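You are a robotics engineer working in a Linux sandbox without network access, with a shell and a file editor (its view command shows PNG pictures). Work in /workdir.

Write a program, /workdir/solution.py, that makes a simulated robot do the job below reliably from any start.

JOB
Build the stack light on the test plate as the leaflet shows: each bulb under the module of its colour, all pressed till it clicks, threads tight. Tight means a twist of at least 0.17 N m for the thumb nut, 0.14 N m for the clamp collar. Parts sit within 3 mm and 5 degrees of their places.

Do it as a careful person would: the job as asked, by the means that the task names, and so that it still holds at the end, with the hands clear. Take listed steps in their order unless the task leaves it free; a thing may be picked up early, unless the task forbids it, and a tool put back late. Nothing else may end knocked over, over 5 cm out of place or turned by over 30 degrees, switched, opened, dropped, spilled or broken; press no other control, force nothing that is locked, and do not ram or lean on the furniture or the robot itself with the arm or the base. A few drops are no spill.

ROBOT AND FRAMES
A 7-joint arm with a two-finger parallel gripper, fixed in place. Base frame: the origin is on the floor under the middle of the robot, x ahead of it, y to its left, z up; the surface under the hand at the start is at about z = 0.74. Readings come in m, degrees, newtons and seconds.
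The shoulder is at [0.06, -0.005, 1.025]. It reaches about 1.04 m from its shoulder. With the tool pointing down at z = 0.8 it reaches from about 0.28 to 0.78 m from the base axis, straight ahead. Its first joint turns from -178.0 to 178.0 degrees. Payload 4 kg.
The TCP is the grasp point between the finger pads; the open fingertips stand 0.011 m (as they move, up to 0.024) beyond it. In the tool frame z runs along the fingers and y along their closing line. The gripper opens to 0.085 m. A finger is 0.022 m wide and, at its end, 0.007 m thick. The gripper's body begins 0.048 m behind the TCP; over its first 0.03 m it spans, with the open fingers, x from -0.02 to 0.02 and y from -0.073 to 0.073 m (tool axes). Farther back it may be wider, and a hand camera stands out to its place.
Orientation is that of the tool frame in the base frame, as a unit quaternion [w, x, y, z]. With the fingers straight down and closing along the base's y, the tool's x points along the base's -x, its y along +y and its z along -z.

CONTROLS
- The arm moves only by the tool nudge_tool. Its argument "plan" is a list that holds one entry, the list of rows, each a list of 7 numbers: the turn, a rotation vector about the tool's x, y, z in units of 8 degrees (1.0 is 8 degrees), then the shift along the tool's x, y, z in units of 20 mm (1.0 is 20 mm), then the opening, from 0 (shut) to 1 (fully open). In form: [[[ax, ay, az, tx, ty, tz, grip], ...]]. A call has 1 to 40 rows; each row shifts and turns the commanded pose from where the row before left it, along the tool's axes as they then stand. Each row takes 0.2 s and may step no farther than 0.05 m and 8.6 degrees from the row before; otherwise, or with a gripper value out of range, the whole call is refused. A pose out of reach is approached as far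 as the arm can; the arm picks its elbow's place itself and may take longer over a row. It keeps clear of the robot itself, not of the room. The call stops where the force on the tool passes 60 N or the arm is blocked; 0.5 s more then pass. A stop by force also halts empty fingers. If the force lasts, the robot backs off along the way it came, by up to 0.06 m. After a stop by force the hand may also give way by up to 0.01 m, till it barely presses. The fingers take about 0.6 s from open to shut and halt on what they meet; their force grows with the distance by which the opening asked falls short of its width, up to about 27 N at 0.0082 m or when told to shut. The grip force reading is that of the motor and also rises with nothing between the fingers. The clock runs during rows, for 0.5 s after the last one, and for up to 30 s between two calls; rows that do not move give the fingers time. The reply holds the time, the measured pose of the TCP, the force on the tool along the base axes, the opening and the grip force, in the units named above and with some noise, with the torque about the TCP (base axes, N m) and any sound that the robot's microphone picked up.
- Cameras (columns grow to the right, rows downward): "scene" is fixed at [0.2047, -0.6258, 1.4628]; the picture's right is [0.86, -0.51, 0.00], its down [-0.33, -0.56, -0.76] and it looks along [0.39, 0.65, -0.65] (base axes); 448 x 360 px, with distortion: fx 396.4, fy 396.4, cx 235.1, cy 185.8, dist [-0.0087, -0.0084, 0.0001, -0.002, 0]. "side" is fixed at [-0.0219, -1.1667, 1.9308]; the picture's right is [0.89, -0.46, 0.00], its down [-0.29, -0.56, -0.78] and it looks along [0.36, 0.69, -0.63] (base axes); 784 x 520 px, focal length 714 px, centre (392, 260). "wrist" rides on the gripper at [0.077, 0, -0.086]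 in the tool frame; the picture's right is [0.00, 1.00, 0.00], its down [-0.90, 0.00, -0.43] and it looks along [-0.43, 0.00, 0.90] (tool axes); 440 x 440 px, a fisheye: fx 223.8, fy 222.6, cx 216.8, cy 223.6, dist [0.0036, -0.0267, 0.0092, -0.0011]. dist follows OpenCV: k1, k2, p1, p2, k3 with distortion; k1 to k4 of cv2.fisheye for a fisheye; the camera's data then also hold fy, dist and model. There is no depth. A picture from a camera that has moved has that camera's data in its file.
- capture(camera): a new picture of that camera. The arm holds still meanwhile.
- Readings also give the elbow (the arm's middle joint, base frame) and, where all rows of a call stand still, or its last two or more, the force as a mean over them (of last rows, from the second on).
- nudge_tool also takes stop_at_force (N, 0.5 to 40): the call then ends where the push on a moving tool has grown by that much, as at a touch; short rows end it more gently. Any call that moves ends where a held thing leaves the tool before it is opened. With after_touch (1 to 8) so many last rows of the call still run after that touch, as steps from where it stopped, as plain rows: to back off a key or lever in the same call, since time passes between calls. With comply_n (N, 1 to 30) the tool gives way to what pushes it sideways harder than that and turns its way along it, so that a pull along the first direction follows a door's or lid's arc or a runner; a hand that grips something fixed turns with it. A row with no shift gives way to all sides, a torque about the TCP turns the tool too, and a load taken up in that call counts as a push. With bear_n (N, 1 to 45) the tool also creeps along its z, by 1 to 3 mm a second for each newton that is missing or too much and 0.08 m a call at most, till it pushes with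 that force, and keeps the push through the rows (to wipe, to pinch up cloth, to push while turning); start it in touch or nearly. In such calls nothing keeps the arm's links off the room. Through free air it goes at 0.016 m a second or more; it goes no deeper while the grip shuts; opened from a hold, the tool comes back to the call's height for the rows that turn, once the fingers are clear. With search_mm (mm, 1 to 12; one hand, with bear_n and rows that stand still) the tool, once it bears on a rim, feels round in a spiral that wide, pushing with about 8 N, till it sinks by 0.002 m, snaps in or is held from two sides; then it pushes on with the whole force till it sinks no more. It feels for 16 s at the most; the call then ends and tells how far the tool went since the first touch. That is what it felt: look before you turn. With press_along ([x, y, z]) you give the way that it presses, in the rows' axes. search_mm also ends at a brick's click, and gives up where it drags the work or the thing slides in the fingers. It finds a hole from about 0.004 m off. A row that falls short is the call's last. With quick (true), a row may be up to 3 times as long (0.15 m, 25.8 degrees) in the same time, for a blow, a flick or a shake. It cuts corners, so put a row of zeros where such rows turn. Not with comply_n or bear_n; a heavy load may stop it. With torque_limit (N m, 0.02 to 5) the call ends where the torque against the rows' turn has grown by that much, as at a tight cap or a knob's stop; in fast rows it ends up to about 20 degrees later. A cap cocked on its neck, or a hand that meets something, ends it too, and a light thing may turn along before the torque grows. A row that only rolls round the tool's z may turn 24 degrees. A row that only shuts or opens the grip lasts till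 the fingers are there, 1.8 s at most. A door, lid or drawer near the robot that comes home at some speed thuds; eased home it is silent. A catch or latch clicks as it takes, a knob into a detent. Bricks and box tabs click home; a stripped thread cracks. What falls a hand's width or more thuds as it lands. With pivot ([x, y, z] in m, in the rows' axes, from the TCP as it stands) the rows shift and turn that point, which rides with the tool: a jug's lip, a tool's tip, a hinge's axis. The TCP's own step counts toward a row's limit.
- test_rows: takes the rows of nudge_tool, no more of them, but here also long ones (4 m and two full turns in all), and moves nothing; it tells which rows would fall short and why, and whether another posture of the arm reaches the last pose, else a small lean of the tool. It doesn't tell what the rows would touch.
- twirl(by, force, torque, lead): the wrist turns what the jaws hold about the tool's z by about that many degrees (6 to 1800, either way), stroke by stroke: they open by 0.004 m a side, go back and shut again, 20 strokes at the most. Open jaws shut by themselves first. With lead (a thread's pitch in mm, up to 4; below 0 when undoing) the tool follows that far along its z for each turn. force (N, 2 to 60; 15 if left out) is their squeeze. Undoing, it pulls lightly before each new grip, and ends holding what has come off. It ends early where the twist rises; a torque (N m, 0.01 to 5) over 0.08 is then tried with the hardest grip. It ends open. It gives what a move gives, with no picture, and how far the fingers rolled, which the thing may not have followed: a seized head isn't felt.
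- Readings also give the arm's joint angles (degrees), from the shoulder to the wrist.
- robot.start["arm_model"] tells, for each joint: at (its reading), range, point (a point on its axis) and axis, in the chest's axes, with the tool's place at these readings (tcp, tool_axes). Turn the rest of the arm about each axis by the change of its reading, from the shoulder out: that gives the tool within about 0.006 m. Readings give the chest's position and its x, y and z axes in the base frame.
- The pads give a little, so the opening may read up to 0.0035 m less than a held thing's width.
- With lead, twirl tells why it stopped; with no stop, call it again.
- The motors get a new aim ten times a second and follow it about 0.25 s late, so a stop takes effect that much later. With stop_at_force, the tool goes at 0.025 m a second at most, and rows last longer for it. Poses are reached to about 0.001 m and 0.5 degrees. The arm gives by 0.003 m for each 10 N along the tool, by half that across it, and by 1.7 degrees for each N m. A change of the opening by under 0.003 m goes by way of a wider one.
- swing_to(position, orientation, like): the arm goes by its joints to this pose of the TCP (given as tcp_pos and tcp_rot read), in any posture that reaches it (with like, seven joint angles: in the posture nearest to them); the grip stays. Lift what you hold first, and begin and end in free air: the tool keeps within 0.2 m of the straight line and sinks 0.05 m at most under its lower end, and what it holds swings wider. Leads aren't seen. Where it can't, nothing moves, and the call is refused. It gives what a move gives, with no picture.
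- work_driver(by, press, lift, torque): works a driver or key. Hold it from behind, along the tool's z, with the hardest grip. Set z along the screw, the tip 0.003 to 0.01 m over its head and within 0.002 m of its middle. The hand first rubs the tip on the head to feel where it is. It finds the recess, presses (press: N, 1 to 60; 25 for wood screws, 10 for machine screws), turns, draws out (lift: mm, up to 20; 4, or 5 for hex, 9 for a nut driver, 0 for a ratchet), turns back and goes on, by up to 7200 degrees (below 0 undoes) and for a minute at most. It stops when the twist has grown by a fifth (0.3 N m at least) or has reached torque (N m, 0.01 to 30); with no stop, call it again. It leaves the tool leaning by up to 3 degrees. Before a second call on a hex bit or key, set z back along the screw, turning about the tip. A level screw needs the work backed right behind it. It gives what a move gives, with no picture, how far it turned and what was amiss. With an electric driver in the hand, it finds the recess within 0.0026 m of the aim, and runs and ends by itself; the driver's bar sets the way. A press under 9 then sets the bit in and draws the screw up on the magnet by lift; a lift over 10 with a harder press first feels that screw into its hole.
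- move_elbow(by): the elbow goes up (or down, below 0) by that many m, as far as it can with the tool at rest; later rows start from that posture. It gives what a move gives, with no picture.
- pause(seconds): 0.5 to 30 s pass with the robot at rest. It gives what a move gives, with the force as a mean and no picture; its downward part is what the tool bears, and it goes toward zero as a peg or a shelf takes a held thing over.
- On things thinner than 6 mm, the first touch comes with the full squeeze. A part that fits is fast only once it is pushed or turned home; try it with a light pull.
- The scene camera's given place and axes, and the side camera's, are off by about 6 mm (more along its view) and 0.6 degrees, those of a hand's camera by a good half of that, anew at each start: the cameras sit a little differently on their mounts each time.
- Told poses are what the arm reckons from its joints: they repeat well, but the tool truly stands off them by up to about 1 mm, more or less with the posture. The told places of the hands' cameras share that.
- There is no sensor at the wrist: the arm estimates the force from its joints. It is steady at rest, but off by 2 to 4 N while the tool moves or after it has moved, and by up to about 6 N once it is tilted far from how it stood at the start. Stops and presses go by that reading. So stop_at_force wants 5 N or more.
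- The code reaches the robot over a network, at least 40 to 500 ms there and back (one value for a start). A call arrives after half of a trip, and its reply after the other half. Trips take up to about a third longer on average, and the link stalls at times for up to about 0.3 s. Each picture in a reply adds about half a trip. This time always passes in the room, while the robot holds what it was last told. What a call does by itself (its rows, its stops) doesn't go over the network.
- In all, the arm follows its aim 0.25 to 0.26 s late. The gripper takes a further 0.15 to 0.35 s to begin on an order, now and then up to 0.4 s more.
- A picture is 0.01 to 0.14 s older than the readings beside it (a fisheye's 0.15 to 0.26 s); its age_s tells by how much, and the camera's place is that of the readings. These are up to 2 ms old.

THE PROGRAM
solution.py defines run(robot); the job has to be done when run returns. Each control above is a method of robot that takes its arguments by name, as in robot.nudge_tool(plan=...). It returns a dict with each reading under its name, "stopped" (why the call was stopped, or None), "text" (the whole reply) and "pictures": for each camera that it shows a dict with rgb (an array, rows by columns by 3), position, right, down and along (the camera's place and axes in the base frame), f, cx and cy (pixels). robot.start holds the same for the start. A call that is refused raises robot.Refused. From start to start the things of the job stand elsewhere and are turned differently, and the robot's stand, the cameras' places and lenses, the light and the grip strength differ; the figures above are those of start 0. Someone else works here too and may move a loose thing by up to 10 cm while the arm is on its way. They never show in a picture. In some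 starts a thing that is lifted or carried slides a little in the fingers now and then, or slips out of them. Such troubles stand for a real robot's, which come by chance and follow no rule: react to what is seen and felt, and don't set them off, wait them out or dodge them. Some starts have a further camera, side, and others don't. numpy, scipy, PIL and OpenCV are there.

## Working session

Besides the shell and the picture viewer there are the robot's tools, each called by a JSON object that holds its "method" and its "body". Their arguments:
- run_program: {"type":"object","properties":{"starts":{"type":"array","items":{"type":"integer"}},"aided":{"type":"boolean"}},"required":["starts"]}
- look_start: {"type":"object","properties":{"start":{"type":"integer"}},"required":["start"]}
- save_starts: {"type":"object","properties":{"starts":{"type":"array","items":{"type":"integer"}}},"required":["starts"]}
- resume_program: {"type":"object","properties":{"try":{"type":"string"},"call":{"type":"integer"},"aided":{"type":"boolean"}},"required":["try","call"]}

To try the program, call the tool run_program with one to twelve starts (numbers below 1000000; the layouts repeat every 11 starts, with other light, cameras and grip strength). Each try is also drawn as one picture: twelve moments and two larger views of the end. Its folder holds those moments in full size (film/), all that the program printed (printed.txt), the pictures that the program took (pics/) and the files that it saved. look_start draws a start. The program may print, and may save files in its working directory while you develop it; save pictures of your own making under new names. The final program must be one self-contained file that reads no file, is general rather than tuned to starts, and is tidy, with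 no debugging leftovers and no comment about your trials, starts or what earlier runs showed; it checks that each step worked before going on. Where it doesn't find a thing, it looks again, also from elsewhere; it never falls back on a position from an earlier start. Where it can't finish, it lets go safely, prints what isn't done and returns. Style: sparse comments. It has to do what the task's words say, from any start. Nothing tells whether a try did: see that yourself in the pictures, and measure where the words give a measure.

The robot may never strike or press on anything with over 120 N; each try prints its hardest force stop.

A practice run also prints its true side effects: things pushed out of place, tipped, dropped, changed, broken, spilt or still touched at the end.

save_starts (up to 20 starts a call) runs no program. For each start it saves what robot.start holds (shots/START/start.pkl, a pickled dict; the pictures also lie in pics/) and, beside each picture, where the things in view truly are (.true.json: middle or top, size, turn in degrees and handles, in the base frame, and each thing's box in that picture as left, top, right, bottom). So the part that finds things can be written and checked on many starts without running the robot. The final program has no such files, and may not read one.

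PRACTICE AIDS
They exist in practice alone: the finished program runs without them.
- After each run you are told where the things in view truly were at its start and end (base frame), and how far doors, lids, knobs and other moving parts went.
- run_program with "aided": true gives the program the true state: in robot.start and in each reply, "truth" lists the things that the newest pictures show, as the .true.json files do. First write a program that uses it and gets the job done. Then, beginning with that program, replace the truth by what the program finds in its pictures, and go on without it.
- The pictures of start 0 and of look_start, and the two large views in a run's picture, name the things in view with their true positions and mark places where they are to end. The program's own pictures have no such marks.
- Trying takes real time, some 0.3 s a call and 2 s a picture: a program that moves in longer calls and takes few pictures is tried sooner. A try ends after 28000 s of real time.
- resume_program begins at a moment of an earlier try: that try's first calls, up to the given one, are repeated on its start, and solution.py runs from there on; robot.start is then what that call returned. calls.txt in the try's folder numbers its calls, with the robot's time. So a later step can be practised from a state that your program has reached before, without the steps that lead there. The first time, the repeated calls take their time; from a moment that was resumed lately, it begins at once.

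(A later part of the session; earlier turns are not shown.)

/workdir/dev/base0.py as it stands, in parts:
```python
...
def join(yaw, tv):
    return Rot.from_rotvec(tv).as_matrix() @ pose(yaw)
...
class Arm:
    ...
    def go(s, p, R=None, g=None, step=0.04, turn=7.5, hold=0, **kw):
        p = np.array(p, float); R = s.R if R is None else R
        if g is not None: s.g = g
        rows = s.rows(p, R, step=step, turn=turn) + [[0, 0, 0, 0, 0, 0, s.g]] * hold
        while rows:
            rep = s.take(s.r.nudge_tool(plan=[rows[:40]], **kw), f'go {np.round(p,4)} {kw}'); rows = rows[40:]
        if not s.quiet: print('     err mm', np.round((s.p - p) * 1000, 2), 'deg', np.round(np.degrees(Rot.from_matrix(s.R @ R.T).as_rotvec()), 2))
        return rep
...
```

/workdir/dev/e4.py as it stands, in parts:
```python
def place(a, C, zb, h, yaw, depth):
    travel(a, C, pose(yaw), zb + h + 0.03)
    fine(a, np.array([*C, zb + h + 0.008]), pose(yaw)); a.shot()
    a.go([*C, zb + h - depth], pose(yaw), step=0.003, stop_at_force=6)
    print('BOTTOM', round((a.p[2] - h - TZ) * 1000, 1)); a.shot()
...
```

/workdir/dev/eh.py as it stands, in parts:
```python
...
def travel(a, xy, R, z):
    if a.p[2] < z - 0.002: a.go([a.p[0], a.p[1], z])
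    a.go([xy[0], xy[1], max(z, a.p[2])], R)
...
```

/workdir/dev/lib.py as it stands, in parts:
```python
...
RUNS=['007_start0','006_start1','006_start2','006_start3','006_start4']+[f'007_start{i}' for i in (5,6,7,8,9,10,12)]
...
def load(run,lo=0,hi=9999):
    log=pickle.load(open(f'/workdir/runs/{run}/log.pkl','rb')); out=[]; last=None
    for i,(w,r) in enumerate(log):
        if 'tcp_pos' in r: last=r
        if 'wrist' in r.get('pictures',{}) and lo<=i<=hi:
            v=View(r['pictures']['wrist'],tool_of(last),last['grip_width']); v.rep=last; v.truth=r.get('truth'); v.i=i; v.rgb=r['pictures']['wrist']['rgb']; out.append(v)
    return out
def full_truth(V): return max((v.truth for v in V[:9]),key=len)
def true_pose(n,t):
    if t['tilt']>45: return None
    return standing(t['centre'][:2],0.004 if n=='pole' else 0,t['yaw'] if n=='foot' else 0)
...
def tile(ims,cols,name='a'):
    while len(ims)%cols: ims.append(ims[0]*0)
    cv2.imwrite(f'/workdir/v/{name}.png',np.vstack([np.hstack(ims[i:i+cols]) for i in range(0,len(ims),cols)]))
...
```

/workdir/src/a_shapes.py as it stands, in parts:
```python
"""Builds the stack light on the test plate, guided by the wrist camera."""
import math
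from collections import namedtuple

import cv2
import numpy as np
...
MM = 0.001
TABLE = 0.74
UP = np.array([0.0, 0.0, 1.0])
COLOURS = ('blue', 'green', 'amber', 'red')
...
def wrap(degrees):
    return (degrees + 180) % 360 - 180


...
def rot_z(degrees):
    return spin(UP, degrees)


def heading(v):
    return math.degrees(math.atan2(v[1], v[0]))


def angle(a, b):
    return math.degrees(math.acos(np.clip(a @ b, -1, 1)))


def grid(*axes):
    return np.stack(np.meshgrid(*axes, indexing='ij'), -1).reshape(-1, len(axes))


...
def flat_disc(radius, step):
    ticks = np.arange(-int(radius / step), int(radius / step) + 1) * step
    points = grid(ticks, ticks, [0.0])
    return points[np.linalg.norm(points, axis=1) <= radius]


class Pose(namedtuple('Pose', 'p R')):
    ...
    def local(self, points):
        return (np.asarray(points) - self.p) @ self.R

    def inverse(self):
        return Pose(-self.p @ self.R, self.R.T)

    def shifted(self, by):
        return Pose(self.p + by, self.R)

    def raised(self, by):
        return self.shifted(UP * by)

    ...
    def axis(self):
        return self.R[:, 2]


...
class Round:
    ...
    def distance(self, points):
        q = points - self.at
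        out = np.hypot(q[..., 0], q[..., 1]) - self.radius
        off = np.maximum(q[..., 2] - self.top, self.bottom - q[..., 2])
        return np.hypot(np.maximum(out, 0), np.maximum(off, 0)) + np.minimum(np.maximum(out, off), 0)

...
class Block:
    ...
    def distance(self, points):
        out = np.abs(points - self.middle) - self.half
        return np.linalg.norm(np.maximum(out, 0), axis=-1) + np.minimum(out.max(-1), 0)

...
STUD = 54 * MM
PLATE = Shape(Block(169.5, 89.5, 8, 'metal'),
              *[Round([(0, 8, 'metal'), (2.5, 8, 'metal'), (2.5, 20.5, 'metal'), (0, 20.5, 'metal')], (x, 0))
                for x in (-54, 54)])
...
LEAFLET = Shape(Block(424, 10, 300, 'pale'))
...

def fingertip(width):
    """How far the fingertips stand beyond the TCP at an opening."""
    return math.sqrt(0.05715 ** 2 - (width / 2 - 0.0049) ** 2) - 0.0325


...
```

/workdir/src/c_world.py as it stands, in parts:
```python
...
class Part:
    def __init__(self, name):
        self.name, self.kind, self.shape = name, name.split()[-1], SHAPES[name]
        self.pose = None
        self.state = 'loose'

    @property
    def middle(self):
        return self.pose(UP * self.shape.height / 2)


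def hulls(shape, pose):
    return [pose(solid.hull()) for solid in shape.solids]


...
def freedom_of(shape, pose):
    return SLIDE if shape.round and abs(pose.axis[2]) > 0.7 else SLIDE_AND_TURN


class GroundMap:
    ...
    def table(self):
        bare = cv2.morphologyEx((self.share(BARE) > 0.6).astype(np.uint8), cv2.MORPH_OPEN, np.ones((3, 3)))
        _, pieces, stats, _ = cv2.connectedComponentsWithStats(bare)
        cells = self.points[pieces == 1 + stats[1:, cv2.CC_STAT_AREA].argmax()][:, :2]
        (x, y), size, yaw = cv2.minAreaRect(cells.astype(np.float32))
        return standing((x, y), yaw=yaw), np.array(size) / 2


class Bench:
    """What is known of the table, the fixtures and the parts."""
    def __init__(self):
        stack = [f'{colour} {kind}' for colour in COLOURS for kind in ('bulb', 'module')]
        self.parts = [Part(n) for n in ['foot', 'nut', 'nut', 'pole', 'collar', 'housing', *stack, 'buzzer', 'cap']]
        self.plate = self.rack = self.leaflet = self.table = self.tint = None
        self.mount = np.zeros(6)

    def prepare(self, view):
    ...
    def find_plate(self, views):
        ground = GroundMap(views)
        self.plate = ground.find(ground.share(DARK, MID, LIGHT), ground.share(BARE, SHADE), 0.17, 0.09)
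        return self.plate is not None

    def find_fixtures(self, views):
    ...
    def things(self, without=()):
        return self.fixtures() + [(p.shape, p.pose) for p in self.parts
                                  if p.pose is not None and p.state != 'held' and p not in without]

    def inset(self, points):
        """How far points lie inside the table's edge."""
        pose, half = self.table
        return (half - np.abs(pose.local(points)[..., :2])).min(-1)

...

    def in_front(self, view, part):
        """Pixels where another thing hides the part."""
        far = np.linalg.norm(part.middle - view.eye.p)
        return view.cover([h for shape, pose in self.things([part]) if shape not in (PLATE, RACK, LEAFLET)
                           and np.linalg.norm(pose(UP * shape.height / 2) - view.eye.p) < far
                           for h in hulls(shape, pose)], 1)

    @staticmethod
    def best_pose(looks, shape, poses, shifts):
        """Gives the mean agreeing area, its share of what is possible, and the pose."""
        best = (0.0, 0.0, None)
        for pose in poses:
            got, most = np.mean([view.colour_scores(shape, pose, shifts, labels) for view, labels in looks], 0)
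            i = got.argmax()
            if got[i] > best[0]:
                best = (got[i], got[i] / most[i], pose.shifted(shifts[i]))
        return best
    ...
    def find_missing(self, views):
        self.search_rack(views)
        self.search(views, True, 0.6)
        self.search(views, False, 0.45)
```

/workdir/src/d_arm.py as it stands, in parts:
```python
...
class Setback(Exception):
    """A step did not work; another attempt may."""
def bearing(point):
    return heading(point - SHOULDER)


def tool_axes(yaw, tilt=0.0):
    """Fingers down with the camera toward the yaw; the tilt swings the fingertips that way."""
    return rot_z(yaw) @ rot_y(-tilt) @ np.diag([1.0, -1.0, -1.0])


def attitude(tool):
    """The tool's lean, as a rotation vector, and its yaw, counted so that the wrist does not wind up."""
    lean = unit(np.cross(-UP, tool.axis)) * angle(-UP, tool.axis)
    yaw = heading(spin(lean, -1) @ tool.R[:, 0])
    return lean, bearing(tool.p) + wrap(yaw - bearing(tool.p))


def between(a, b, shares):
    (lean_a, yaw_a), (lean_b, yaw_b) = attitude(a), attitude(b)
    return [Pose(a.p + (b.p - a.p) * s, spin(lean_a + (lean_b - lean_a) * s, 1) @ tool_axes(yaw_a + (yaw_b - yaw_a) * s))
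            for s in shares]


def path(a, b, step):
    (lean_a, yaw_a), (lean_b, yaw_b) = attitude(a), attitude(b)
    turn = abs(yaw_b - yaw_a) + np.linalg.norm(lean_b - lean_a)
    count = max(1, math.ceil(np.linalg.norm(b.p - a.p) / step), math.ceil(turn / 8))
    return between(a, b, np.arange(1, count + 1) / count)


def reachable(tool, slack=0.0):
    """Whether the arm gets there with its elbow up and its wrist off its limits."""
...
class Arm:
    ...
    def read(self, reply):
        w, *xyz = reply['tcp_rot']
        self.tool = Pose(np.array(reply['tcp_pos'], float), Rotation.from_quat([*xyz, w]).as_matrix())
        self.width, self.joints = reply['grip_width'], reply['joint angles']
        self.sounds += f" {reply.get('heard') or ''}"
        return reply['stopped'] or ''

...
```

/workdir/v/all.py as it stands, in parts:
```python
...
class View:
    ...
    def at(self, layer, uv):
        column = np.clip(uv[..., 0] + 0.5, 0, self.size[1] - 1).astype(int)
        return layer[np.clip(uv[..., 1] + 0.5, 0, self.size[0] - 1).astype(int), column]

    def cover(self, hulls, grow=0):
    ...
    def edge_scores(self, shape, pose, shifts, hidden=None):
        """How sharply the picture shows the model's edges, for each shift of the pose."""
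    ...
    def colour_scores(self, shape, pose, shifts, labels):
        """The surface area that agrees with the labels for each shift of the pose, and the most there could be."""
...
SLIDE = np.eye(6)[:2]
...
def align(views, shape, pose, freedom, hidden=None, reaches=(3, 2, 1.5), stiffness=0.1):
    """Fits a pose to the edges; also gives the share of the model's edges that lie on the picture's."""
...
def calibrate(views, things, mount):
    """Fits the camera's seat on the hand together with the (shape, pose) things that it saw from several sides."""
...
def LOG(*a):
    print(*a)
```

```bash
cd /workdir && python3 - <<'E'
import re
a=open('src/a_shapes.py').read()
a=a.replace("from collections import namedtuple\n","from collections import namedtuple\nfrom functools import lru_cache\n").replace("import math\n","import heapq\nimport math\n")
i=a.index("def fingertip(width):")
a=a[:i]+'''# The width to grip; the heights on the part of the fingertips and of the middle of its side; its seat's height
# on the part that carries it; and how far above that seat it meets that part, and where the fit gets close.
Fit = namedtuple('Fit', 'width tip waist rise entry close')
FITS = {kind: Fit(*np.array(row) * MM) for kind, row in {
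    'foot': (28, 11, 19, 8, 12.5, 12.5),
    'nut': (23.4, 4, 9, 19.5, 1, 1),
    'pole': (18, 40, 30, 6, 25.5, 25.5),
    'collar': (37.4, 3, 7.5, 20.5, 52.5, 28.5),
    'housing': (50, 14, 17, 60, 13, 13),
    'bulb': (14.8, 15, 18.5, 33, 8.7, 8.7),
    'module': (50, 14, 17, 37, 26, 4.7),
    'buzzer': (50, 8, 13, 37, 4.7, 4.7),
    'cap': (50, 3, 6, 27, 4.7, 4.7),
}.items()}
Thread = namedtuple('Thread', 'length pitch torque')
THREADS = {'nut': Thread(5.5 * MM, 0.8, 0.25), 'collar': Thread(4 * MM, 1.0, 0.21)}

PAD = 0.011


def fingertip(width):
    """How far the fingertips stand beyond the TCP at an opening."""
    return math.sqrt(0.05715 ** 2 - (width / 2 - 0.0049) ** 2) - 0.0325


def finger_pieces(width):
    """Convex pieces of both fingers and their links: half the thickness in x, and the outline in y and z."""
    gap, tip = width / 2, fingertip(width)
    pieces = [
        (PAD, [(gap, tip), (gap + 0.007, tip), (gap + 0.008, tip - 0.038), (gap, tip - 0.038)]),
        (0.012, [(gap + 0.007, tip - 0.008), (gap + 0.016, tip - 0.036), (gap + 0.007, tip - 0.04)]),
        (0.014, [(gap + 0.003, tip - 0.04), (gap + 0.018, tip - 0.035), (gap + 0.032, tip - 0.047),
                 (gap + 0.034, tip - 0.06), (gap / 2 + 0.052, -0.075), (gap / 2 + 0.046, -0.1), (0.03, -0.1)]),
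        (0.02, [(gap + 0.002, tip - 0.04), (gap + 0.013, tip - 0.04), (gap + 0.014, tip - 0.048), (0.02, -0.083),
                (0.006, -0.078)]),
    ]
    return [(half, np.array(outline) * [side, 1]) for side in (-1, 1) for half, outline in pieces]


def finger_hulls(width):
    return [np.array([(x, y, z) for x in (-half, half) for y, z in outline]) for half, outline in finger_pieces(width)]


PALM = np.vstack([grid([-0.02, 0.02], [-0.03, 0.03], [-0.048]), grid([-0.038, 0.038], [-0.04, 0.04], [-0.085])])
BODY = np.array([(0, 0, -0.09, 0.04), (0, 0, -0.12, 0.04), (0, 0, -0.15, 0.04),
                 *[(0, 0, z, 0.047) for z in np.arange(-0.18, -0.32, -0.03)],
                 *[(-0.04, y, z, 0.02) for y in (-0.01, 0.01) for z in (-0.09, -0.115)],
                 (0.079, 0, -0.098, 0.026), (0.055, 0, -0.115, 0.015), *[(0.057, y, -0.15, 0.027) for y in (-0.025, 0, 0.025)]])


@lru_cache(maxsize=None)
def hand_balls(width):
    """Balls (x, y, z, radius) that outline the hand, in the tool frame."""
    points = [(x, *spot) for half, outline in finger_pieces(width) for a, b in zip(outline, np.roll(outline, 1, 0))
              for spot in np.linspace(a, b, math.ceil(np.linalg.norm(b - a) / 0.008), endpoint=False)
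              for x in (-half, 0, half)]
    return np.vstack([np.pad(np.vstack([points, PALM]), ((0, 0), (0, 1))), BODY])


def part_balls(shape, pose):
    points = np.vstack([shape.points[::3]] + [solid.hull()[::1 + shape.round] for solid in shape.solids])
    return np.pad(pose(points), ((0, 0), (0, 1)))
'''
open('src/a_shapes.py','w').write(a)

c=open('src/c_world.py').read()
c=c.replace('''        self.pose = None
        self.state = 'loose'

    @property
    def middle(self):
        return self.pose(UP * self.shape.height / 2)
''','''        self.fit, self.thread = FITS[self.kind], THREADS.get(self.kind)
        self.host, self.aside = host, aside
        self.pose = self.last_seen = None
        self.state, self.searches = 'loose', 1

    @property
    def middle(self):
        return self.pose(UP * self.shape.height / 2)

    def lose(self, near):
        self.pose, self.last_seen, self.state, self.searches = None, near, 'loose', 0
''').replace("    def __init__(self, name):\n        self.name, self.kind","    def __init__(self, name, host=None, aside=0.0):\n        self.name, self.kind")
c=c.replace('''        stack = [f'{colour} {kind}' for colour in COLOURS for kind in ('bulb', 'module')]
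        self.parts = [Part(n) for n in ['foot', 'nut', 'nut', 'pole', 'collar', 'housing', *stack, 'buzzer', 'cap']]
''','''        foot = Part('foot')
        pole = Part('pole', foot)
        self.parts = [foot, Part('nut', aside=-STUD), Part('nut', aside=STUD), pole, Part('collar', pole), Part('housing', pole)]
        for colour in COLOURS:
            self.parts += [Part(f'{colour} {kind}', self.parts[-1]) for kind in ('bulb', 'module')]
        for name in ('buzzer', 'cap'):
            self.parts.append(Part(name, self.parts[-1]))
''')
i=c.index("    def in_front(self, view, part):"); j=c.index("    @staticmethod\n    def best_pose")
c=c[:i]+'''    def seat(self, part):
        base = self.plate if part.host is None else part.host.pose
        return Pose(base([part.aside, 0, part.fit.rise]), base.R)

    def loose(self):
        return [p for p in self.parts if p.state == 'loose' and p.pose is not None]

    def room(self, tools, balls, without=(), most=0.03):
        """The least gap between the balls, at any of the tool's poses, and the things or the wall behind the table."""
        points = np.vstack([tool(balls[:, :3]) for tool in tools])
        radii = np.tile(balls[:, 3], len(tools))
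        gaps = [most]
        for shape, pose in self.things(without):
            near = np.linalg.norm(points - pose.p, axis=1) < math.hypot(shape.radius, shape.height) + radii + most
            if near.any():
                gaps.append((shape.distance(pose.local(points[near])) - radii[near]).min() - 0.008 * (shape is LEAFLET))
        if self.table is not None:
            pose, half = self.table
            k = np.abs(pose.R[0, :2]).argmax()
            gaps.append((half[k] - pose.local(points)[:, k] * np.sign(pose.R[0, k]) - radii).min())
        return min(gaps)

    def in_front(self, view, shape, pose, without=()):
        """Pixels where other parts may hide a thing."""
        middle = pose(UP * shape.height / 2)
        far = np.linalg.norm((middle - view.eye.p)[:2]) + shape.radius
        low = min(hull[:, 2].min() for hull in hulls(shape, pose))
        return view.cover([hull for p in self.parts if p.pose is not None and p.pose is not pose and p not in without
                           and np.linalg.norm((p.middle - view.eye.p)[:2]) < far
                           for hull in hulls(p.shape, p.pose) if hull[:, 2].max() > low + 0.007], 1)

    def agreement(self, view, part):
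        """How well a picture agrees with the part's known place; None where it hardly shows that place."""
        labels = view.labels * ~self.in_front(view, part.shape, part.pose)
        shifts = flat_disc(0.002, 0.001)
        got, most = view.colour_scores(part.shape, part.pose, shifts, labels)
        whole = view.colour_scores(part.shape, part.pose, shifts[:1], np.ones_like(labels))[1][0]
        return (got / most).max() if most.min() > 0.6 * whole else None

    def verify(self, view):
        """Forgets the places of loose parts that have gone from where the picture should show them."""
        gone = [p for p in self.loose() if np.linalg.norm(p.middle - view.eye.p) < 0.32
                and (quality := self.agreement(view, p)) is not None and quality < 0.15]
        for part in gone:
            LOG('gone', part.name, part.middle.round(3), round(self.agreement(view, part), 2))
        for part in gone:
            part.lose(part.middle)
        return gone

    def refit(self, view, shape, pose, spread):
        """The thing's pose as a close picture shows it, within about the spread of the given one, and its support."""
        hidden = self.in_front(view, shape, pose)
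        shifts = flat_disc(spread, 0.0005)
        start = pose.shifted(shifts[view.edge_scores(shape, pose, shifts, hidden).argmax()])
        return align([view], shape, start, SLIDE if shape is PLATE else freedom_of(shape, pose), hidden, reaches=(2, 1.5))

'''+c[j:]
open('src/c_world.py','w').write(c)
E
cat > src/e_plan.py <<'E'


# ---------------------------------------------------------------- planning

FLOOR = 0.062
MARGIN = 0.01
STEEP = (50, -40)
Grip = namedtuple('Grip', 'part tool gate opening')


def quarter_turns(pose):
    """0 for a part that stands upright, 1 for one on its side, 2 for one upside down."""
    return round(angle(pose.axis, UP) / 90)


def upright_tilt(hold):
    """The tool's tilt at which a part held like this stands upright."""
    return math.degrees(math.atan2(hold.axis[0], -hold.axis[2]))


def twist_of(tool):
    return attitude(tool)[1] - bearing(tool.p)


def lowest(tool, balls):
    return (tool(balls[:, :3])[:, 2] - balls[:, 3]).min() - TABLE


def loaded(part, hold):
    return np.vstack([hand_balls(part.fit.width), part_balls(part.shape, hold)])


def grip_pose(part, pose, yaw, tilt, lift=0.0):
    """The tool's pose with the part between the pads. Steep grips leave room to set it down turned by a quarter."""
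    fit, axes = part.fit, tool_axes(yaw, tilt)
    dip, span = PAD * abs(math.sin(math.radians(tilt))), PAD * math.cos(math.radians(tilt))
    past_axis = min(fit.width / 2 - 0.002, PAD)
    if quarter_turns(pose) == 1:
        along = max(0.0025, fit.waist - 0.0125) + span if tilt in STEEP else fit.waist
        tips = pose(UP * along) + UP * (dip - past_axis)
    else:
        upright = quarter_turns(pose) == 0
        height = fit.tip if upright else max(0.0025, part.shape.height - fit.waist - 0.0125)
        ahead = past_axis - span if tilt in STEEP else 0.004 * min(abs(tilt) / 20, 1)
        tips = pose(UP * part.shape.height * (not upright)) + UP * (height + lift + dip) + rot_z(yaw)[:, 0] * ahead * np.sign(tilt)
    return Pose(tips - axes[:, 2] * fingertip(fit.width), axes)


class Planner:
    """Chooses grips, places and routes that the arm can reach and that keep clear of everything."""

    def __init__(self, bench):
        self.bench = bench

    def gate(self, tool, balls, without=(), least=0.0):
        """The lowest pose above this one from which the hand can travel."""
        for rise in max(least, FLOOR - lowest(tool, balls)) + np.arange(0, 0.13, 0.008):
            if not reachable(tool.raised(rise)):
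                break
            if self.bench.room([tool.raised(rise)], balls, without) > MARGIN + 0.003:
                return tool.raised(rise)
        return None

    def shaft(self, tool, gate, opening, without):
        """The least gap round the open hand on its way between a pose and the gate above it."""
        if gate is None or not reachable(tool) or lowest(tool, hand_balls(opening)) < 0.0015:
            return -1.0
        return self.bench.room([tool] + path(tool, gate, 0.012), hand_balls(opening), without, 0.01)

    def grips(self, part, pose, steep=False):
        """Grips on the part at a pose, the best first."""
        ahead = bearing(pose.p)
        if quarter_turns(pose) == 1:
            yaws = [heading(pose.axis), heading(-pose.axis)]
            ways = zip(yaws[::-1], STEEP) if steep else None
        else:
            yaws, ways = ahead + np.arange(-135, 136, 15), None
        ways = ways or [(yaw, tilt) for yaw in yaws for tilt in (STEEP if steep else (0, 8, 15, 22, 28, -10, -20))]
        lifts = (0.0, 0.004) if quarter_turns(pose) == 0 and part.fit.tip > 0.01 else (0.0,)
        queue = [(abs(tilt) / 12 + abs(wrap(yaw - ahead)) / 120 + lift / 0.005 + (0.016 - spare) / 0.012, yaw, tilt, lift, spare, None)
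                 for yaw, tilt in ways if abs(wrap(yaw - ahead)) < 140 for lift in lifts for spare in (0.016, 0.008)]
        heapq.heapify(queue)
        while queue:
            cost, yaw, tilt, lift, spare, grip = heapq.heappop(queue)
            if grip:
                yield grip
                continue
            tool, opening = grip_pose(part, pose, yaw, tilt, lift), part.fit.width + spare
            if not reachable(tool) or self.bench.room([tool], hand_balls(opening), [part], 0.003) < 0.0025:
                continue
            top = max(hull[:, 2].max() for hull in hulls(part.shape, pose)) - TABLE
            gate = self.gate(tool, hand_balls(opening), [part], top + 0.016 - lowest(tool, hand_balls(opening)))
            room = self.shaft(tool, gate, opening, [part])
            if room >= 0.0025 and self.gate(tool, loaded(part, tool.inverse() @ pose), [part]):
                heapq.heappush(queue, (cost + (0.01 - room) / 0.004, yaw, tilt, lift, spare, Grip(part, tool, gate, opening)))

    def seats(self, part, hold):
        """Ways to bring a part that is held like this onto its seat, the handiest first."""
        if part.thread and abs(upright_tilt(hold)) > 3:
            return
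        seat, opening = self.bench.seat(part), part.fit.width + 0.012
        tools = [Pose(seat.p, rot_z(turn) @ seat.R) @ hold.inverse() for turn in range(0, 360, 15 if part.shape.round else 180)]
        if part.thread and self.bench.room(tools, hand_balls(part.fit.width + 0.009), [part], 0.003) < 0.0015:
            return
        for tool in sorted(tools, key=lambda t: abs(twist_of(t))):
            if abs(twist_of(tool)) < 140 and reachable(tool):
                gate = self.gate(tool, loaded(part, hold), [part], part.fit.entry + 0.013)
                if self.shaft(tool, gate, opening, [part]) >= 0.0015:
                    yield Grip(part, tool, gate, opening)

    def useful_grip(self, part, pose):
        """A grip that seats the part if it stands upright, or else one that turns it toward upright."""
        if quarter_turns(pose):
            return next(self.grips(part, pose, steep=True), None)
        return next((g for g in self.grips(part, pose) if any(self.seats(part, g.tool.inverse() @ pose))), None)

    def next_grip(self, part):
        """The grip to take next toward seating the part, and whether it is the one that seats it."""
        seat = self.bench.seat(part)
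        holds = [grip_pose(part, seat, bearing(seat.p), tilt).inverse() @ seat for tilt in (0, 15)]
        crowded = seat.p
        if any(any(self.seats(part, hold)) for hold in holds):
            if grip := self.useful_grip(part, part.pose):
                return grip, quarter_turns(part.pose) == 0
            if grip := next(self.grips(part, part.pose), None):
                return grip, False
            crowded = part.middle
        for other in sorted(self.bench.loose(), key=lambda p: np.linalg.norm((p.middle - crowded)[:2]))[:4]:
            if grip := next(self.grips(other, other.pose), None):
                return grip, False
        raise Setback(f'there is no way to grip the {part.name}')

    def free_spots(self, part, near):
        pose, half = self.bench.table
        spots = pose(grid(np.arange(-half[0], half[0], 0.025), np.arange(-half[1], half[1], 0.025), [0.01]))
        reach = np.linalg.norm((spots - SHOULDER)[:, :2], axis=1)
        spots = spots[(reach > 0.36) & (reach < 0.64) & (self.bench.inset(spots) > 0.05 + part.shape.radius)
                      & (np.linalg.norm(spots - self.bench.plate.p, axis=1) > 0.12)]
        room = np.min([shape.distance(at.local(spots)) for shape, at in self.bench.things([part])], 0) - part.shape.radius
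        order = np.argsort(np.linalg.norm((spots - near)[:, :2], axis=1) - 4 * np.minimum(room, 0.06))
        return spots[order][room[order] > 0.02]

    def resting_places(self, part, hold, near):
        """Ways to set a held part down on the table, as nearly upright as the grip allows."""
        up, opening = upright_tilt(hold), part.fit.width + 0.012
        tilt = min((t for t in up + np.arange(-180, 181, 90) if -48 < t < 58), key=lambda t: abs(t - up))
        for spot in self.free_spots(part, near)[:60]:
            for twist in (0, -45, 45, -90, 90, -120, 120):
                tool = Pose(np.zeros(3), tool_axes(bearing(spot) + twist, tilt))
                middle = (tool @ hold)(UP * part.shape.height / 2)
                tool = tool.shifted(np.append((spot - middle)[:2], -lowest(tool, part_balls(part.shape, hold))))
                if reachable(tool) and self.bench.room([tool], loaded(part, hold), [part]) > 0.008:
                    gate = self.gate(tool, loaded(part, hold), [part])
                    if self.shaft(tool, gate, opening, [part]) > 0.005:
                        yield Grip(part, tool, gate, opening)

    def viewpoint(self, spot, height, balls):
        """A pose with the camera over a spot of the table, or as near to that as the hand can go."""
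        for shift in sorted(grid([0, -0.05, -0.1, 0.05], [0, -0.08, 0.08], [0, 0.05, 0.1]), key=np.linalg.norm):
            eye = np.array([spot[0], spot[1], TABLE + height]) + shift
            axes = tool_axes(bearing(eye) / 2, 20 if np.linalg.norm((eye - SHOULDER)[:2]) > 0.56 else 10)
            tool = Pose(eye - axes @ CAMERA, axes)
            if reachable(tool) and self.bench.room([tool], balls) > 0.025:
                return tool
        return None

    def route(self, start, goal, balls):
        """Poses that lead from one gate to another, by way of two others at the most."""
        margin = min(MARGIN, self.bench.room([start, goal], balls) - 0.002)
        floor = min(FLOOR, lowest(start, balls), lowest(goal, balls)) - 0.006

        def free(tools):
            return (all(reachable(tool, 0.01) and lowest(tool, balls) > floor for tool in tools)
                    and self.bench.room(tools, balls, most=margin) >= margin)

        def share(point):
            return np.linalg.norm(point - start.p) / (np.linalg.norm(point - start.p) + np.linalg.norm(point - goal.p) + 1e-9)

        if free(path(start, goal, 0.015)):
            return [goal]
        points = [*grid(np.arange(0.3, 0.85, 0.07), np.arange(-0.5, 0.55, 0.08), TABLE + np.arange(0.12, 0.45, 0.06)),
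                  *[end.p + UP * rise for end in (start, goal) for rise in (0.03, 0.06, 0.1, 0.16, 0.24)]]
        points.sort(key=lambda p: np.linalg.norm(p - start.p) + np.linalg.norm(p - goal.p))
        firsts, lasts = [], []
        for point in points[:250]:
            via = Pose(point, between(start, goal, [share(point)])[0].R)
            if not free([via]):
                continue
            first, last = free(path(start, via, 0.015)), free(path(via, goal, 0.015))
            if first and last:
                return [via, goal]
            pairs = [(via, other) for other in lasts[:4] * first] + [(other, via) for other in firsts[:4] * last]
            for a, b in pairs:
                if free(path(a, b, 0.015)):
                    return [a, b, goal]
            firsts += [via] * first
            lasts += [via] * last
        raise Setback('there is no free way for the hand')
E
cat > dev/t9.py <<'E'
exec(open('dev/lib.py').read())
import os
def bench_of(run):
    f=f'v/bench_{run}.pkl'
    if not os.path.exists(f):
        global LOG; LOG=lambda *a:None
        V=load(run,3,26); b=Bench()
        for v in V: b.prepare(v)
        b.find_plate(V); b.mount,(b.plate,),mad=calibrate(V,[(PLATE,b.plate)],b.mount)
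        for v in V: b.prepare(v)
        b.find_fixtures(V); b.find_missing(V); T=full_truth(V)
        for p,t in zip(b.parts,T):
            if p.pose is None: p.pose=true_pose(p.name,t)
        pickle.dump((tuple(b.plate),tuple(b.rack),tuple(b.leaflet),(tuple(b.table[0]),b.table[1]),[tuple(p.pose) for p in b.parts],b.mount,b.tint),open(f,'wb'))
    d=pickle.load(open(f,'rb')); b=Bench(); b.plate,b.rack,b.leaflet=[Pose(*x) for x in d[:3]]; b.table=(Pose(*d[3][0]),d[3][1]); b.mount,b.tint=d[5:]
    for p,x in zip(b.parts,d[4]): p.pose=Pose(*x)
    return b
def desc(g): 
    lean,yaw=attitude(g.tool); return f"tw{twist_of(g.tool):.0f} t{math.degrees(math.asin(g.tool.R[2,0])):.0f}"+(' narrow' if g.opening-g.part.fit.width<.01 else '')
def dry(b,verbose=True):
    P=Planner(b); here=Pose(b.plate.p+UP*.1,tool_axes(0)); out=[]
    for part in b.parts:
        for k in range(9):
            t=time.time()
            g,final=P.next_grip(part); q=g.part
            r1=P.route(here,g.gate,hand_balls(g.opening)); hold=g.tool.inverse()@q.pose; q.state='held'
            up=P.gate(g.tool,loaded(q,hold))
            if final: s=next(P.seats(q,hold))
            else: s=next((s for s in P.resting_places(q,hold,up.p) if q is not part or P.useful_grip(q,s.tool@hold)),None)
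            r2=P.route(up,s.gate,loaded(q,hold)); q.pose=s.tool@hold; q.state='seated' if final else 'loose'
            if final and q.thread: q.pose=q.pose.raised(-q.thread.length)
            here=P.gate(s.tool,hand_balls(s.opening))
            out.append(f"{'' if final else 'MOVE '}{q.name}[{desc(g)}>{desc(s)} r{len(r1)}{len(r2)} {time.time()-t:.1f}s]"+('' if here else ' NOGATE'))
            here=here or s.gate
            if final: break
        else: out.append('FAIL')
    return out
if __name__=='__main__':
  for run in (RUNS[int(sys.argv[1]):11:2] if sys.argv[1].isdigit() else sys.argv[1:]):
    print(run,' '.join(dry(bench_of(run))))
E
(python3 dev/t9.py 0 > v/o0.txt 2>&1 & python3 dev/t9.py 1 > v/o1.txt 2>&1; wait); cat v/o0.txt v/o1.txt
```

```text
Traceback (most recent call last):
  File "/workdir/dev/t9.py", line 40, in <module>
    print(run,' '.join(dry(bench_of(run))))
                       ~~~^^^^^^^^^^^^^^^
  File "/workdir/dev/t9.py", line 30, in dry
    r2=P.route(up,s.gate,loaded(q,hold)); q.pose=s.tool@hold; q.state='seated' if final else 'loose'
  File "/workdir/v/all.py", line 1130, in route
    pairs = [(via, other) for other in lasts[:4] * first] + [(other, via) for other in firsts[:4] * last]
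                                                                                       ~~~~~~~~~~~^~~~~~
TypeError: can't multiply sequence by non-int of type 'numpy.bool'
Traceback (most recent call last):
  File "/workdir/dev/t9.py", line 40, in <module>
    print(run,' '.join(dry(bench_of(run))))
                       ~~~^^^^^^^^^^^^^^^
  File "/workdir/dev/t9.py", line 26, in dry
    r1=P.route(here,g.gate,hand_balls(g.opening)); hold=g.tool.inverse()@q.pose; q.state='held'
  File "/workdir/v/all.py", line 1130, in route
    pairs = [(via, other) for other in lasts[:4] * first] + [(other, via) for other in firsts[:4] * last]
                                       ~~~~~~~~~~^~~~~~~
TypeError: can't multiply sequence by non-int of type 'numpy.bool'
```

```bash
cd /workdir && python3 - <<'E'
s=open('src/e_plan.py').read()
s=s.replace('''            pairs = [(via, other) for other in lasts[:4] * first] + [(other, via) for other in firsts[:4] * last]
            for a, b in pairs:
                if free(path(a, b, 0.015)):
                    return [a, b, goal]
            firsts += [via] * first
            lasts += [via] * last
''','''            if first or last:
                for other in (lasts if first else firsts)[:4]:
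                    if free(path(via, other, 0.015)):
                        return [via, other, goal] if first else [other, via, goal]
                (firsts if first else lasts).append(via)
''')
open('src/e_plan.py','w').write(s)
E
(python3 dev/t9.py 0 > v/o0.txt 2>&1 & python3 dev/t9.py 1 > v/o1.txt 2>&1; wait); cat v/o0.txt v/o1.txt
```

```text
007_start0 foot[tw0 t0>tw66 t0 r11 0.1s] nut[tw0 t0>tw7 t0 r11 0.1s] nut[tw0 t0>tw-6 t0 r11 0.1s] pole[tw0 t0>tw-6 t0 r11 0.1s] collar[tw0 t0>tw0 t0 r11 0.1s] housing[tw0 t0>tw-4 t0 r12 0.1s] blue bulb[tw30 t8>tw1 t8 r22 0.2s] blue module[tw0 t0>tw3 t0 r22 0.1s] green bulb[tw0 t8>tw-3 t8 r21 0.1s] green module[tw0 t8>tw-7 t8 r22 0.2s] amber bulb[tw0 t0>tw-1 t-0 r22 0.3s] amber module[tw0 t8>tw0 t8 r12 0.1s] red bulb[tw0 t0>tw-6 t-0 r22 0.4s] red module[tw0 t0>tw1 t-0 r22 0.3s] buzzer[tw0 t0>tw1 t-0 r32 0.4s] cap[tw0 t8>tw-7 t8 r23 0.6s]
006_start2 foot[tw0 t8>tw6 t8 r11 0.0s] MOVE nut[tw0 t8>tw0 t8 r11 0.6s] nut[tw0 t0>tw7 t-0 r11 0.1s] nut[tw0 t0>tw3 t0 r11 0.1s] pole[tw0 t0>tw-0 t-0 r11 0.1s] collar[tw15 t0>tw-7 t-0 r11 0.1s] housing[tw0 t8>tw2 t8 r31 0.1s] blue bulb[tw0 t0>tw-6 t-0 r21 0.1s] blue module[tw0 t0>tw-5 t-0 r22 0.1s] green bulb[tw0 t0>tw6 t-0 r22 0.2s] green module[tw0 t15>tw-5 t15 r22 0.1s] amber bulb[tw30 t0>tw4 t0 r32 0.2s] amber module[tw0 t15>tw-2 t15 r12 0.1s] red bulb[tw15 t22>tw-2 t22 r32 0.3s] red module[tw0 t0>tw-4 t0 r22 0.2s] buzzer[tw0 t0>tw3 t0 r22 0.2s] cap[tw0 t0>tw6 t0 r33 0.4s]
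006_start4 foot[tw0 t0>tw13 t0 r11 0.0s] nut[tw0 t0>tw7 t0 r11 0.1s] nut[tw0 t0>tw-3 t0 r11 0.1s] pole[tw0 t0>tw-4 t0 r11 0.0s] collar[tw0 t0>tw-4 t0 r11 0.1s] housing[tw0 t28>tw20 t28 r21 0.1s] blue bulb[tw0 t0>tw1 t-0 r21 0.1s] blue module[tw0 t0>tw-1 t-0 r22 0.1s] green bulb[tw0 t0>tw5 t-0 r22 0.2s] green module[tw0 t0>tw-7 t-0 r22 0.1s] amber bulb[tw0 t0>tw-1 t-0 r22 0.2s] amber module[tw0 t0>tw6 t-0 r22 0.2s] red bulb[tw-30 t0>tw-7 t-0 r22 0.4s] red module[tw0 t0>tw1 t-0 r22 0.2s] buzzer[tw-45 t0>tw1 t-0 r32 0.5s] cap[tw0 t15>tw6 t15 r22 0.6s]
007_start6 foot[tw0 t15>tw60 t15 r11 0.0s] nut[tw0 t0>tw4 t0 r11 0.1s] nut[tw30 t0>tw4 t0 r11 0.1s] pole[tw0 t0>tw-7 t-0 r11 0.1s] collar[tw0 t0>tw-4 t-0 r21 0.1s] housing[tw0 t0>tw2 t-0 r21 0.1s] blue bulb[tw0 t0>tw0 t-0 r22 0.1s] blue module[tw0 t0>tw0 t-0 r22 0.1s] green bulb[tw0 t0>tw1 t-0 r22 0.6s] green module[tw0 t15>tw-5 t15 r12 0.2s] amber bulb[tw0 t0>tw-6 t0 r22 0.1s] amber module[tw0 t0>tw-2 t0 r23 0.2s] red bulb[tw0 t0>tw2 t0 r32 0.4s] red module[tw0 t0>tw-6 t0 r22 0.2s] buzzer[tw0 t0>tw-6 t0 r33 0.3s] cap[tw-15 t-20>tw59 t-20 r33 1.0s]
007_start8 foot[tw0 t0>tw-88 t0 r11 0.0s] nut[tw-45 t0>tw-2 t0 r11 0.1s] nut[tw0 t0>tw3 t0 r11 0.1s] pole[tw0 t8>tw3 t8 r11 0.0s] MOVE collar[tw0 t8>tw0 t8 r11 0.5s] collar[tw0 t0>tw-2 t-0 r11 0.1s] housing[tw0 t0>tw-0 t-0 r31 0.1s] blue bulb[tw0 t0>tw-2 t-0 r22 0.1s] blue module[tw0 t0>tw5 t-0 r12 0.1s] green bulb[tw0 t0>tw-2 t-0 r22 0.2s] green module[tw0 t0>tw3 t-0 r12 0.1s] amber bulb[tw0 t0>tw5 t-0 r33 0.1s] amber module[tw0 t0>tw-3 t-0 r22 0.1s] red bulb[tw15 t8>tw6 t8 r32 0.3s] red module[tw0 t0>tw4 t-0 r22 0.2s] buzzer[tw0 t0>tw6 t-0 r22 0.3s] cap[tw0 t8>tw-6 t8 r22 0.6s]
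007_start10 foot[tw0 t0>tw44 t0 r11 0.0s] nut[tw0 t0>tw-5 t0 r11 0.0s] nut[tw0 t0>tw4 t0 r11 0.1s] pole[tw0 t0>tw-5 t0 r11 0.0s] collar[tw0 t0>tw6 t0 r11 0.1s] housing[tw0 t8>tw2 t8 r11 0.0s] blue bulb[tw0 t8>tw-6 t8 r22 0.1s] blue module[tw0 t0>tw2 t-0 r22 0.0s] green bulb[tw0 t-10>tw-1 t-10 r23 0.2s] green module[tw0 t8>tw-7 t8 r22 0.2s] amber bulb[tw0 t0>tw5 t-0 r22 0.1s] amber module[tw0 t0>tw-2 t-0 r32 0.2s] red bulb[tw-90 t0>tw5 t0 r22 0.4s] red module[tw0 t0>tw-2 t-0 r22 0.2s] buzzer[tw-15 t22>tw1 t22 r22 0.2s] cap[tw0 t15>tw0 t15 r22 0.5s]
006_start1 foot[tw0 t0>tw-33 t0 r11 0.1s] nut[tw0 t0>tw3 t0 r11 0.1s] nut[tw0 t0>tw-7 t0 r11 0.1s] pole[tw0 t0>tw-7 t0 r11 0.1s] collar[tw0 t0>tw7 t0 r11 0.1s] housing[tw0 t0>tw-4 t0 r31 0.1s] MOVE amber bulb[tw0 t0>tw0 t0 r21 0.6s] MOVE blue bulb[tw2 t0>tw-90 t-0 r11 0.1s] MOVE blue bulb[tw-89 t-40>tw46 t50 r11 0.1s] blue bulb[tw0 t0>tw1 t-0 r11 0.0s] blue module[tw0 t0>tw5 t0 r12 0.1s] green bulb[tw0 t0>tw7 t0 r22 0.3s] green module[tw0 t0>tw7 t0 r12 0.1s] amber bulb[tw0 t0>tw2 t0 r32 0.2s] amber module[tw0 t0>tw-2 t0 r22 0.3s] red bulb[tw0 t8>tw7 t8 r32 0.5s] red module[tw0 t0>tw1 t0 r22 0.3s] buzzer[tw0 t15>tw-4 t15 r22 0.4s] cap[tw0 t0>tw-1 t-0 r33 0.6s]
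006_start3 foot[tw0 t0>tw7 t0 r11 0.0s] nut[tw0 t0>tw6 t0 r11 0.0s] MOVE nut[tw0 t15>tw0 t15 r11 0.3s] nut[tw0 t0>tw-5 t-0 r11 0.1s] pole[tw0 t8>tw2 t8 r11 0.1s] collar[tw0 t0>tw-0 t-0 r11 0.1s] housing[tw0 t0>tw1 t-0 r11 0.0s] blue bulb[tw0 t0>tw2 t-0 r22 0.1s] blue module[tw0 t0>tw3 t-0 r11 0.0s] green bulb[tw0 t0>tw-3 t-0 r32 0.1s] green module[tw0 t15>tw3 t15 r22 0.1s] amber bulb[tw-15 t0>tw7 t0 r33 0.1s] amber module[tw0 t0>tw5 t0 r22 0.1s] red bulb[tw0 t0>tw4 t0 r32 0.3s] red module[tw0 t0>tw-1 t0 r22 0.2s] buzzer[tw0 t0>tw6 t0 r22 0.4s] cap[tw0 t0>tw4 t0 r33 0.5s]
007_start5 foot[tw0 t0>tw-68 t0 r11 0.0s] nut[tw0 t0>tw0 t0 r11 0.1s] nut[tw0 t0>tw-4 t0 r11 0.1s] pole[tw0 t0>tw7 t0 r11 0.1s] collar[tw0 t0>tw2 t0 r11 0.1s] housing[tw0 t0>tw4 t0 r31 0.1s] blue bulb[tw0 t0>tw7 t0 r22 0.1s] blue module[tw0 t8>tw-2 t8 r12 0.2s] green bulb[tw0 t8>tw-3 t8 r22 0.2s] green module[tw0 t0>tw-3 t0 r12 0.2s] amber bulb[tw0 t0>tw-4 t0 r22 0.2s] amber module[tw0 t0>tw-1 t0 r22 0.2s] red bulb[tw0 t0>tw-6 t0 r32 0.8s] red module[tw0 t0>tw-5 t0 r22 0.2s] buzzer[tw0 t0>tw1 t0 r32 0.6s] cap[tw0 t15>tw-7 t15 r22 0.6s]
007_start7 foot[tw0 t8>tw-3 t8 r11 0.0s] nut[tw0 t0>tw7 t0 r11 0.1s] nut[tw45 t0>tw-0 t0 r11 0.1s] pole[tw0 t0>tw-7 t-0 r11 0.1s] collar[tw0 t0>tw7 t-0 r11 0.1s] housing[tw0 t0>tw7 t-0 r32 0.1s] blue bulb[tw0 t0>tw2 t-0 r22 0.2s] blue module[tw0 t0>tw0 t-0 r22 0.1s] green bulb[tw0 t0>tw-3 t-0 r32 0.2s] green module[tw0 t0>tw-7 t-0 r32 0.2s] amber bulb[tw0 t0>tw1 t-0 r22 0.2s] amber module[tw0 t8>tw-3 t8 r22 0.5s] red bulb[tw0 t0>tw4 t0 r33 0.4s] red module[tw0 t0>tw3 t0 r22 0.3s] buzzer[tw30 t0>tw-3 t0 r32 0.4s] cap[tw0 t22>tw2 t22 r22 0.6s]
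007_start9 foot[tw0 t0>tw1 t0 r11 0.0s] nut[tw0 t0>tw5 t0 r11 0.1s] nut[tw0 t0>tw5 t0 r11 0.1s] pole[tw0 t0>tw7 t0 r11 0.0s] collar[tw0 t0>tw1 t0 r11 0.1s] housing[tw0 t0>tw2 t0 r31 0.1s] blue bulb[tw15 t0>tw-6 t0 r22 0.1s] blue module[tw0 t15>tw4 t15 r12 0.1s] green bulb[tw0 t8>tw7 t8 r21 0.2s] green module[tw0 t0>tw-2 t0 r12 0.1s] amber bulb[tw0 t15>tw-4 t15 r22 0.1s] amber module[tw0 t0>tw-3 t0 r22 0.2s] red bulb[tw0 t0>tw4 t0 r32 0.2s] red module[tw0 t0>tw1 t0 r22 0.2s] buzzer[tw-30 t0>tw-1 t0 r33 0.2s] cap[tw0 t22>tw7 t22 r22 0.4s]
```

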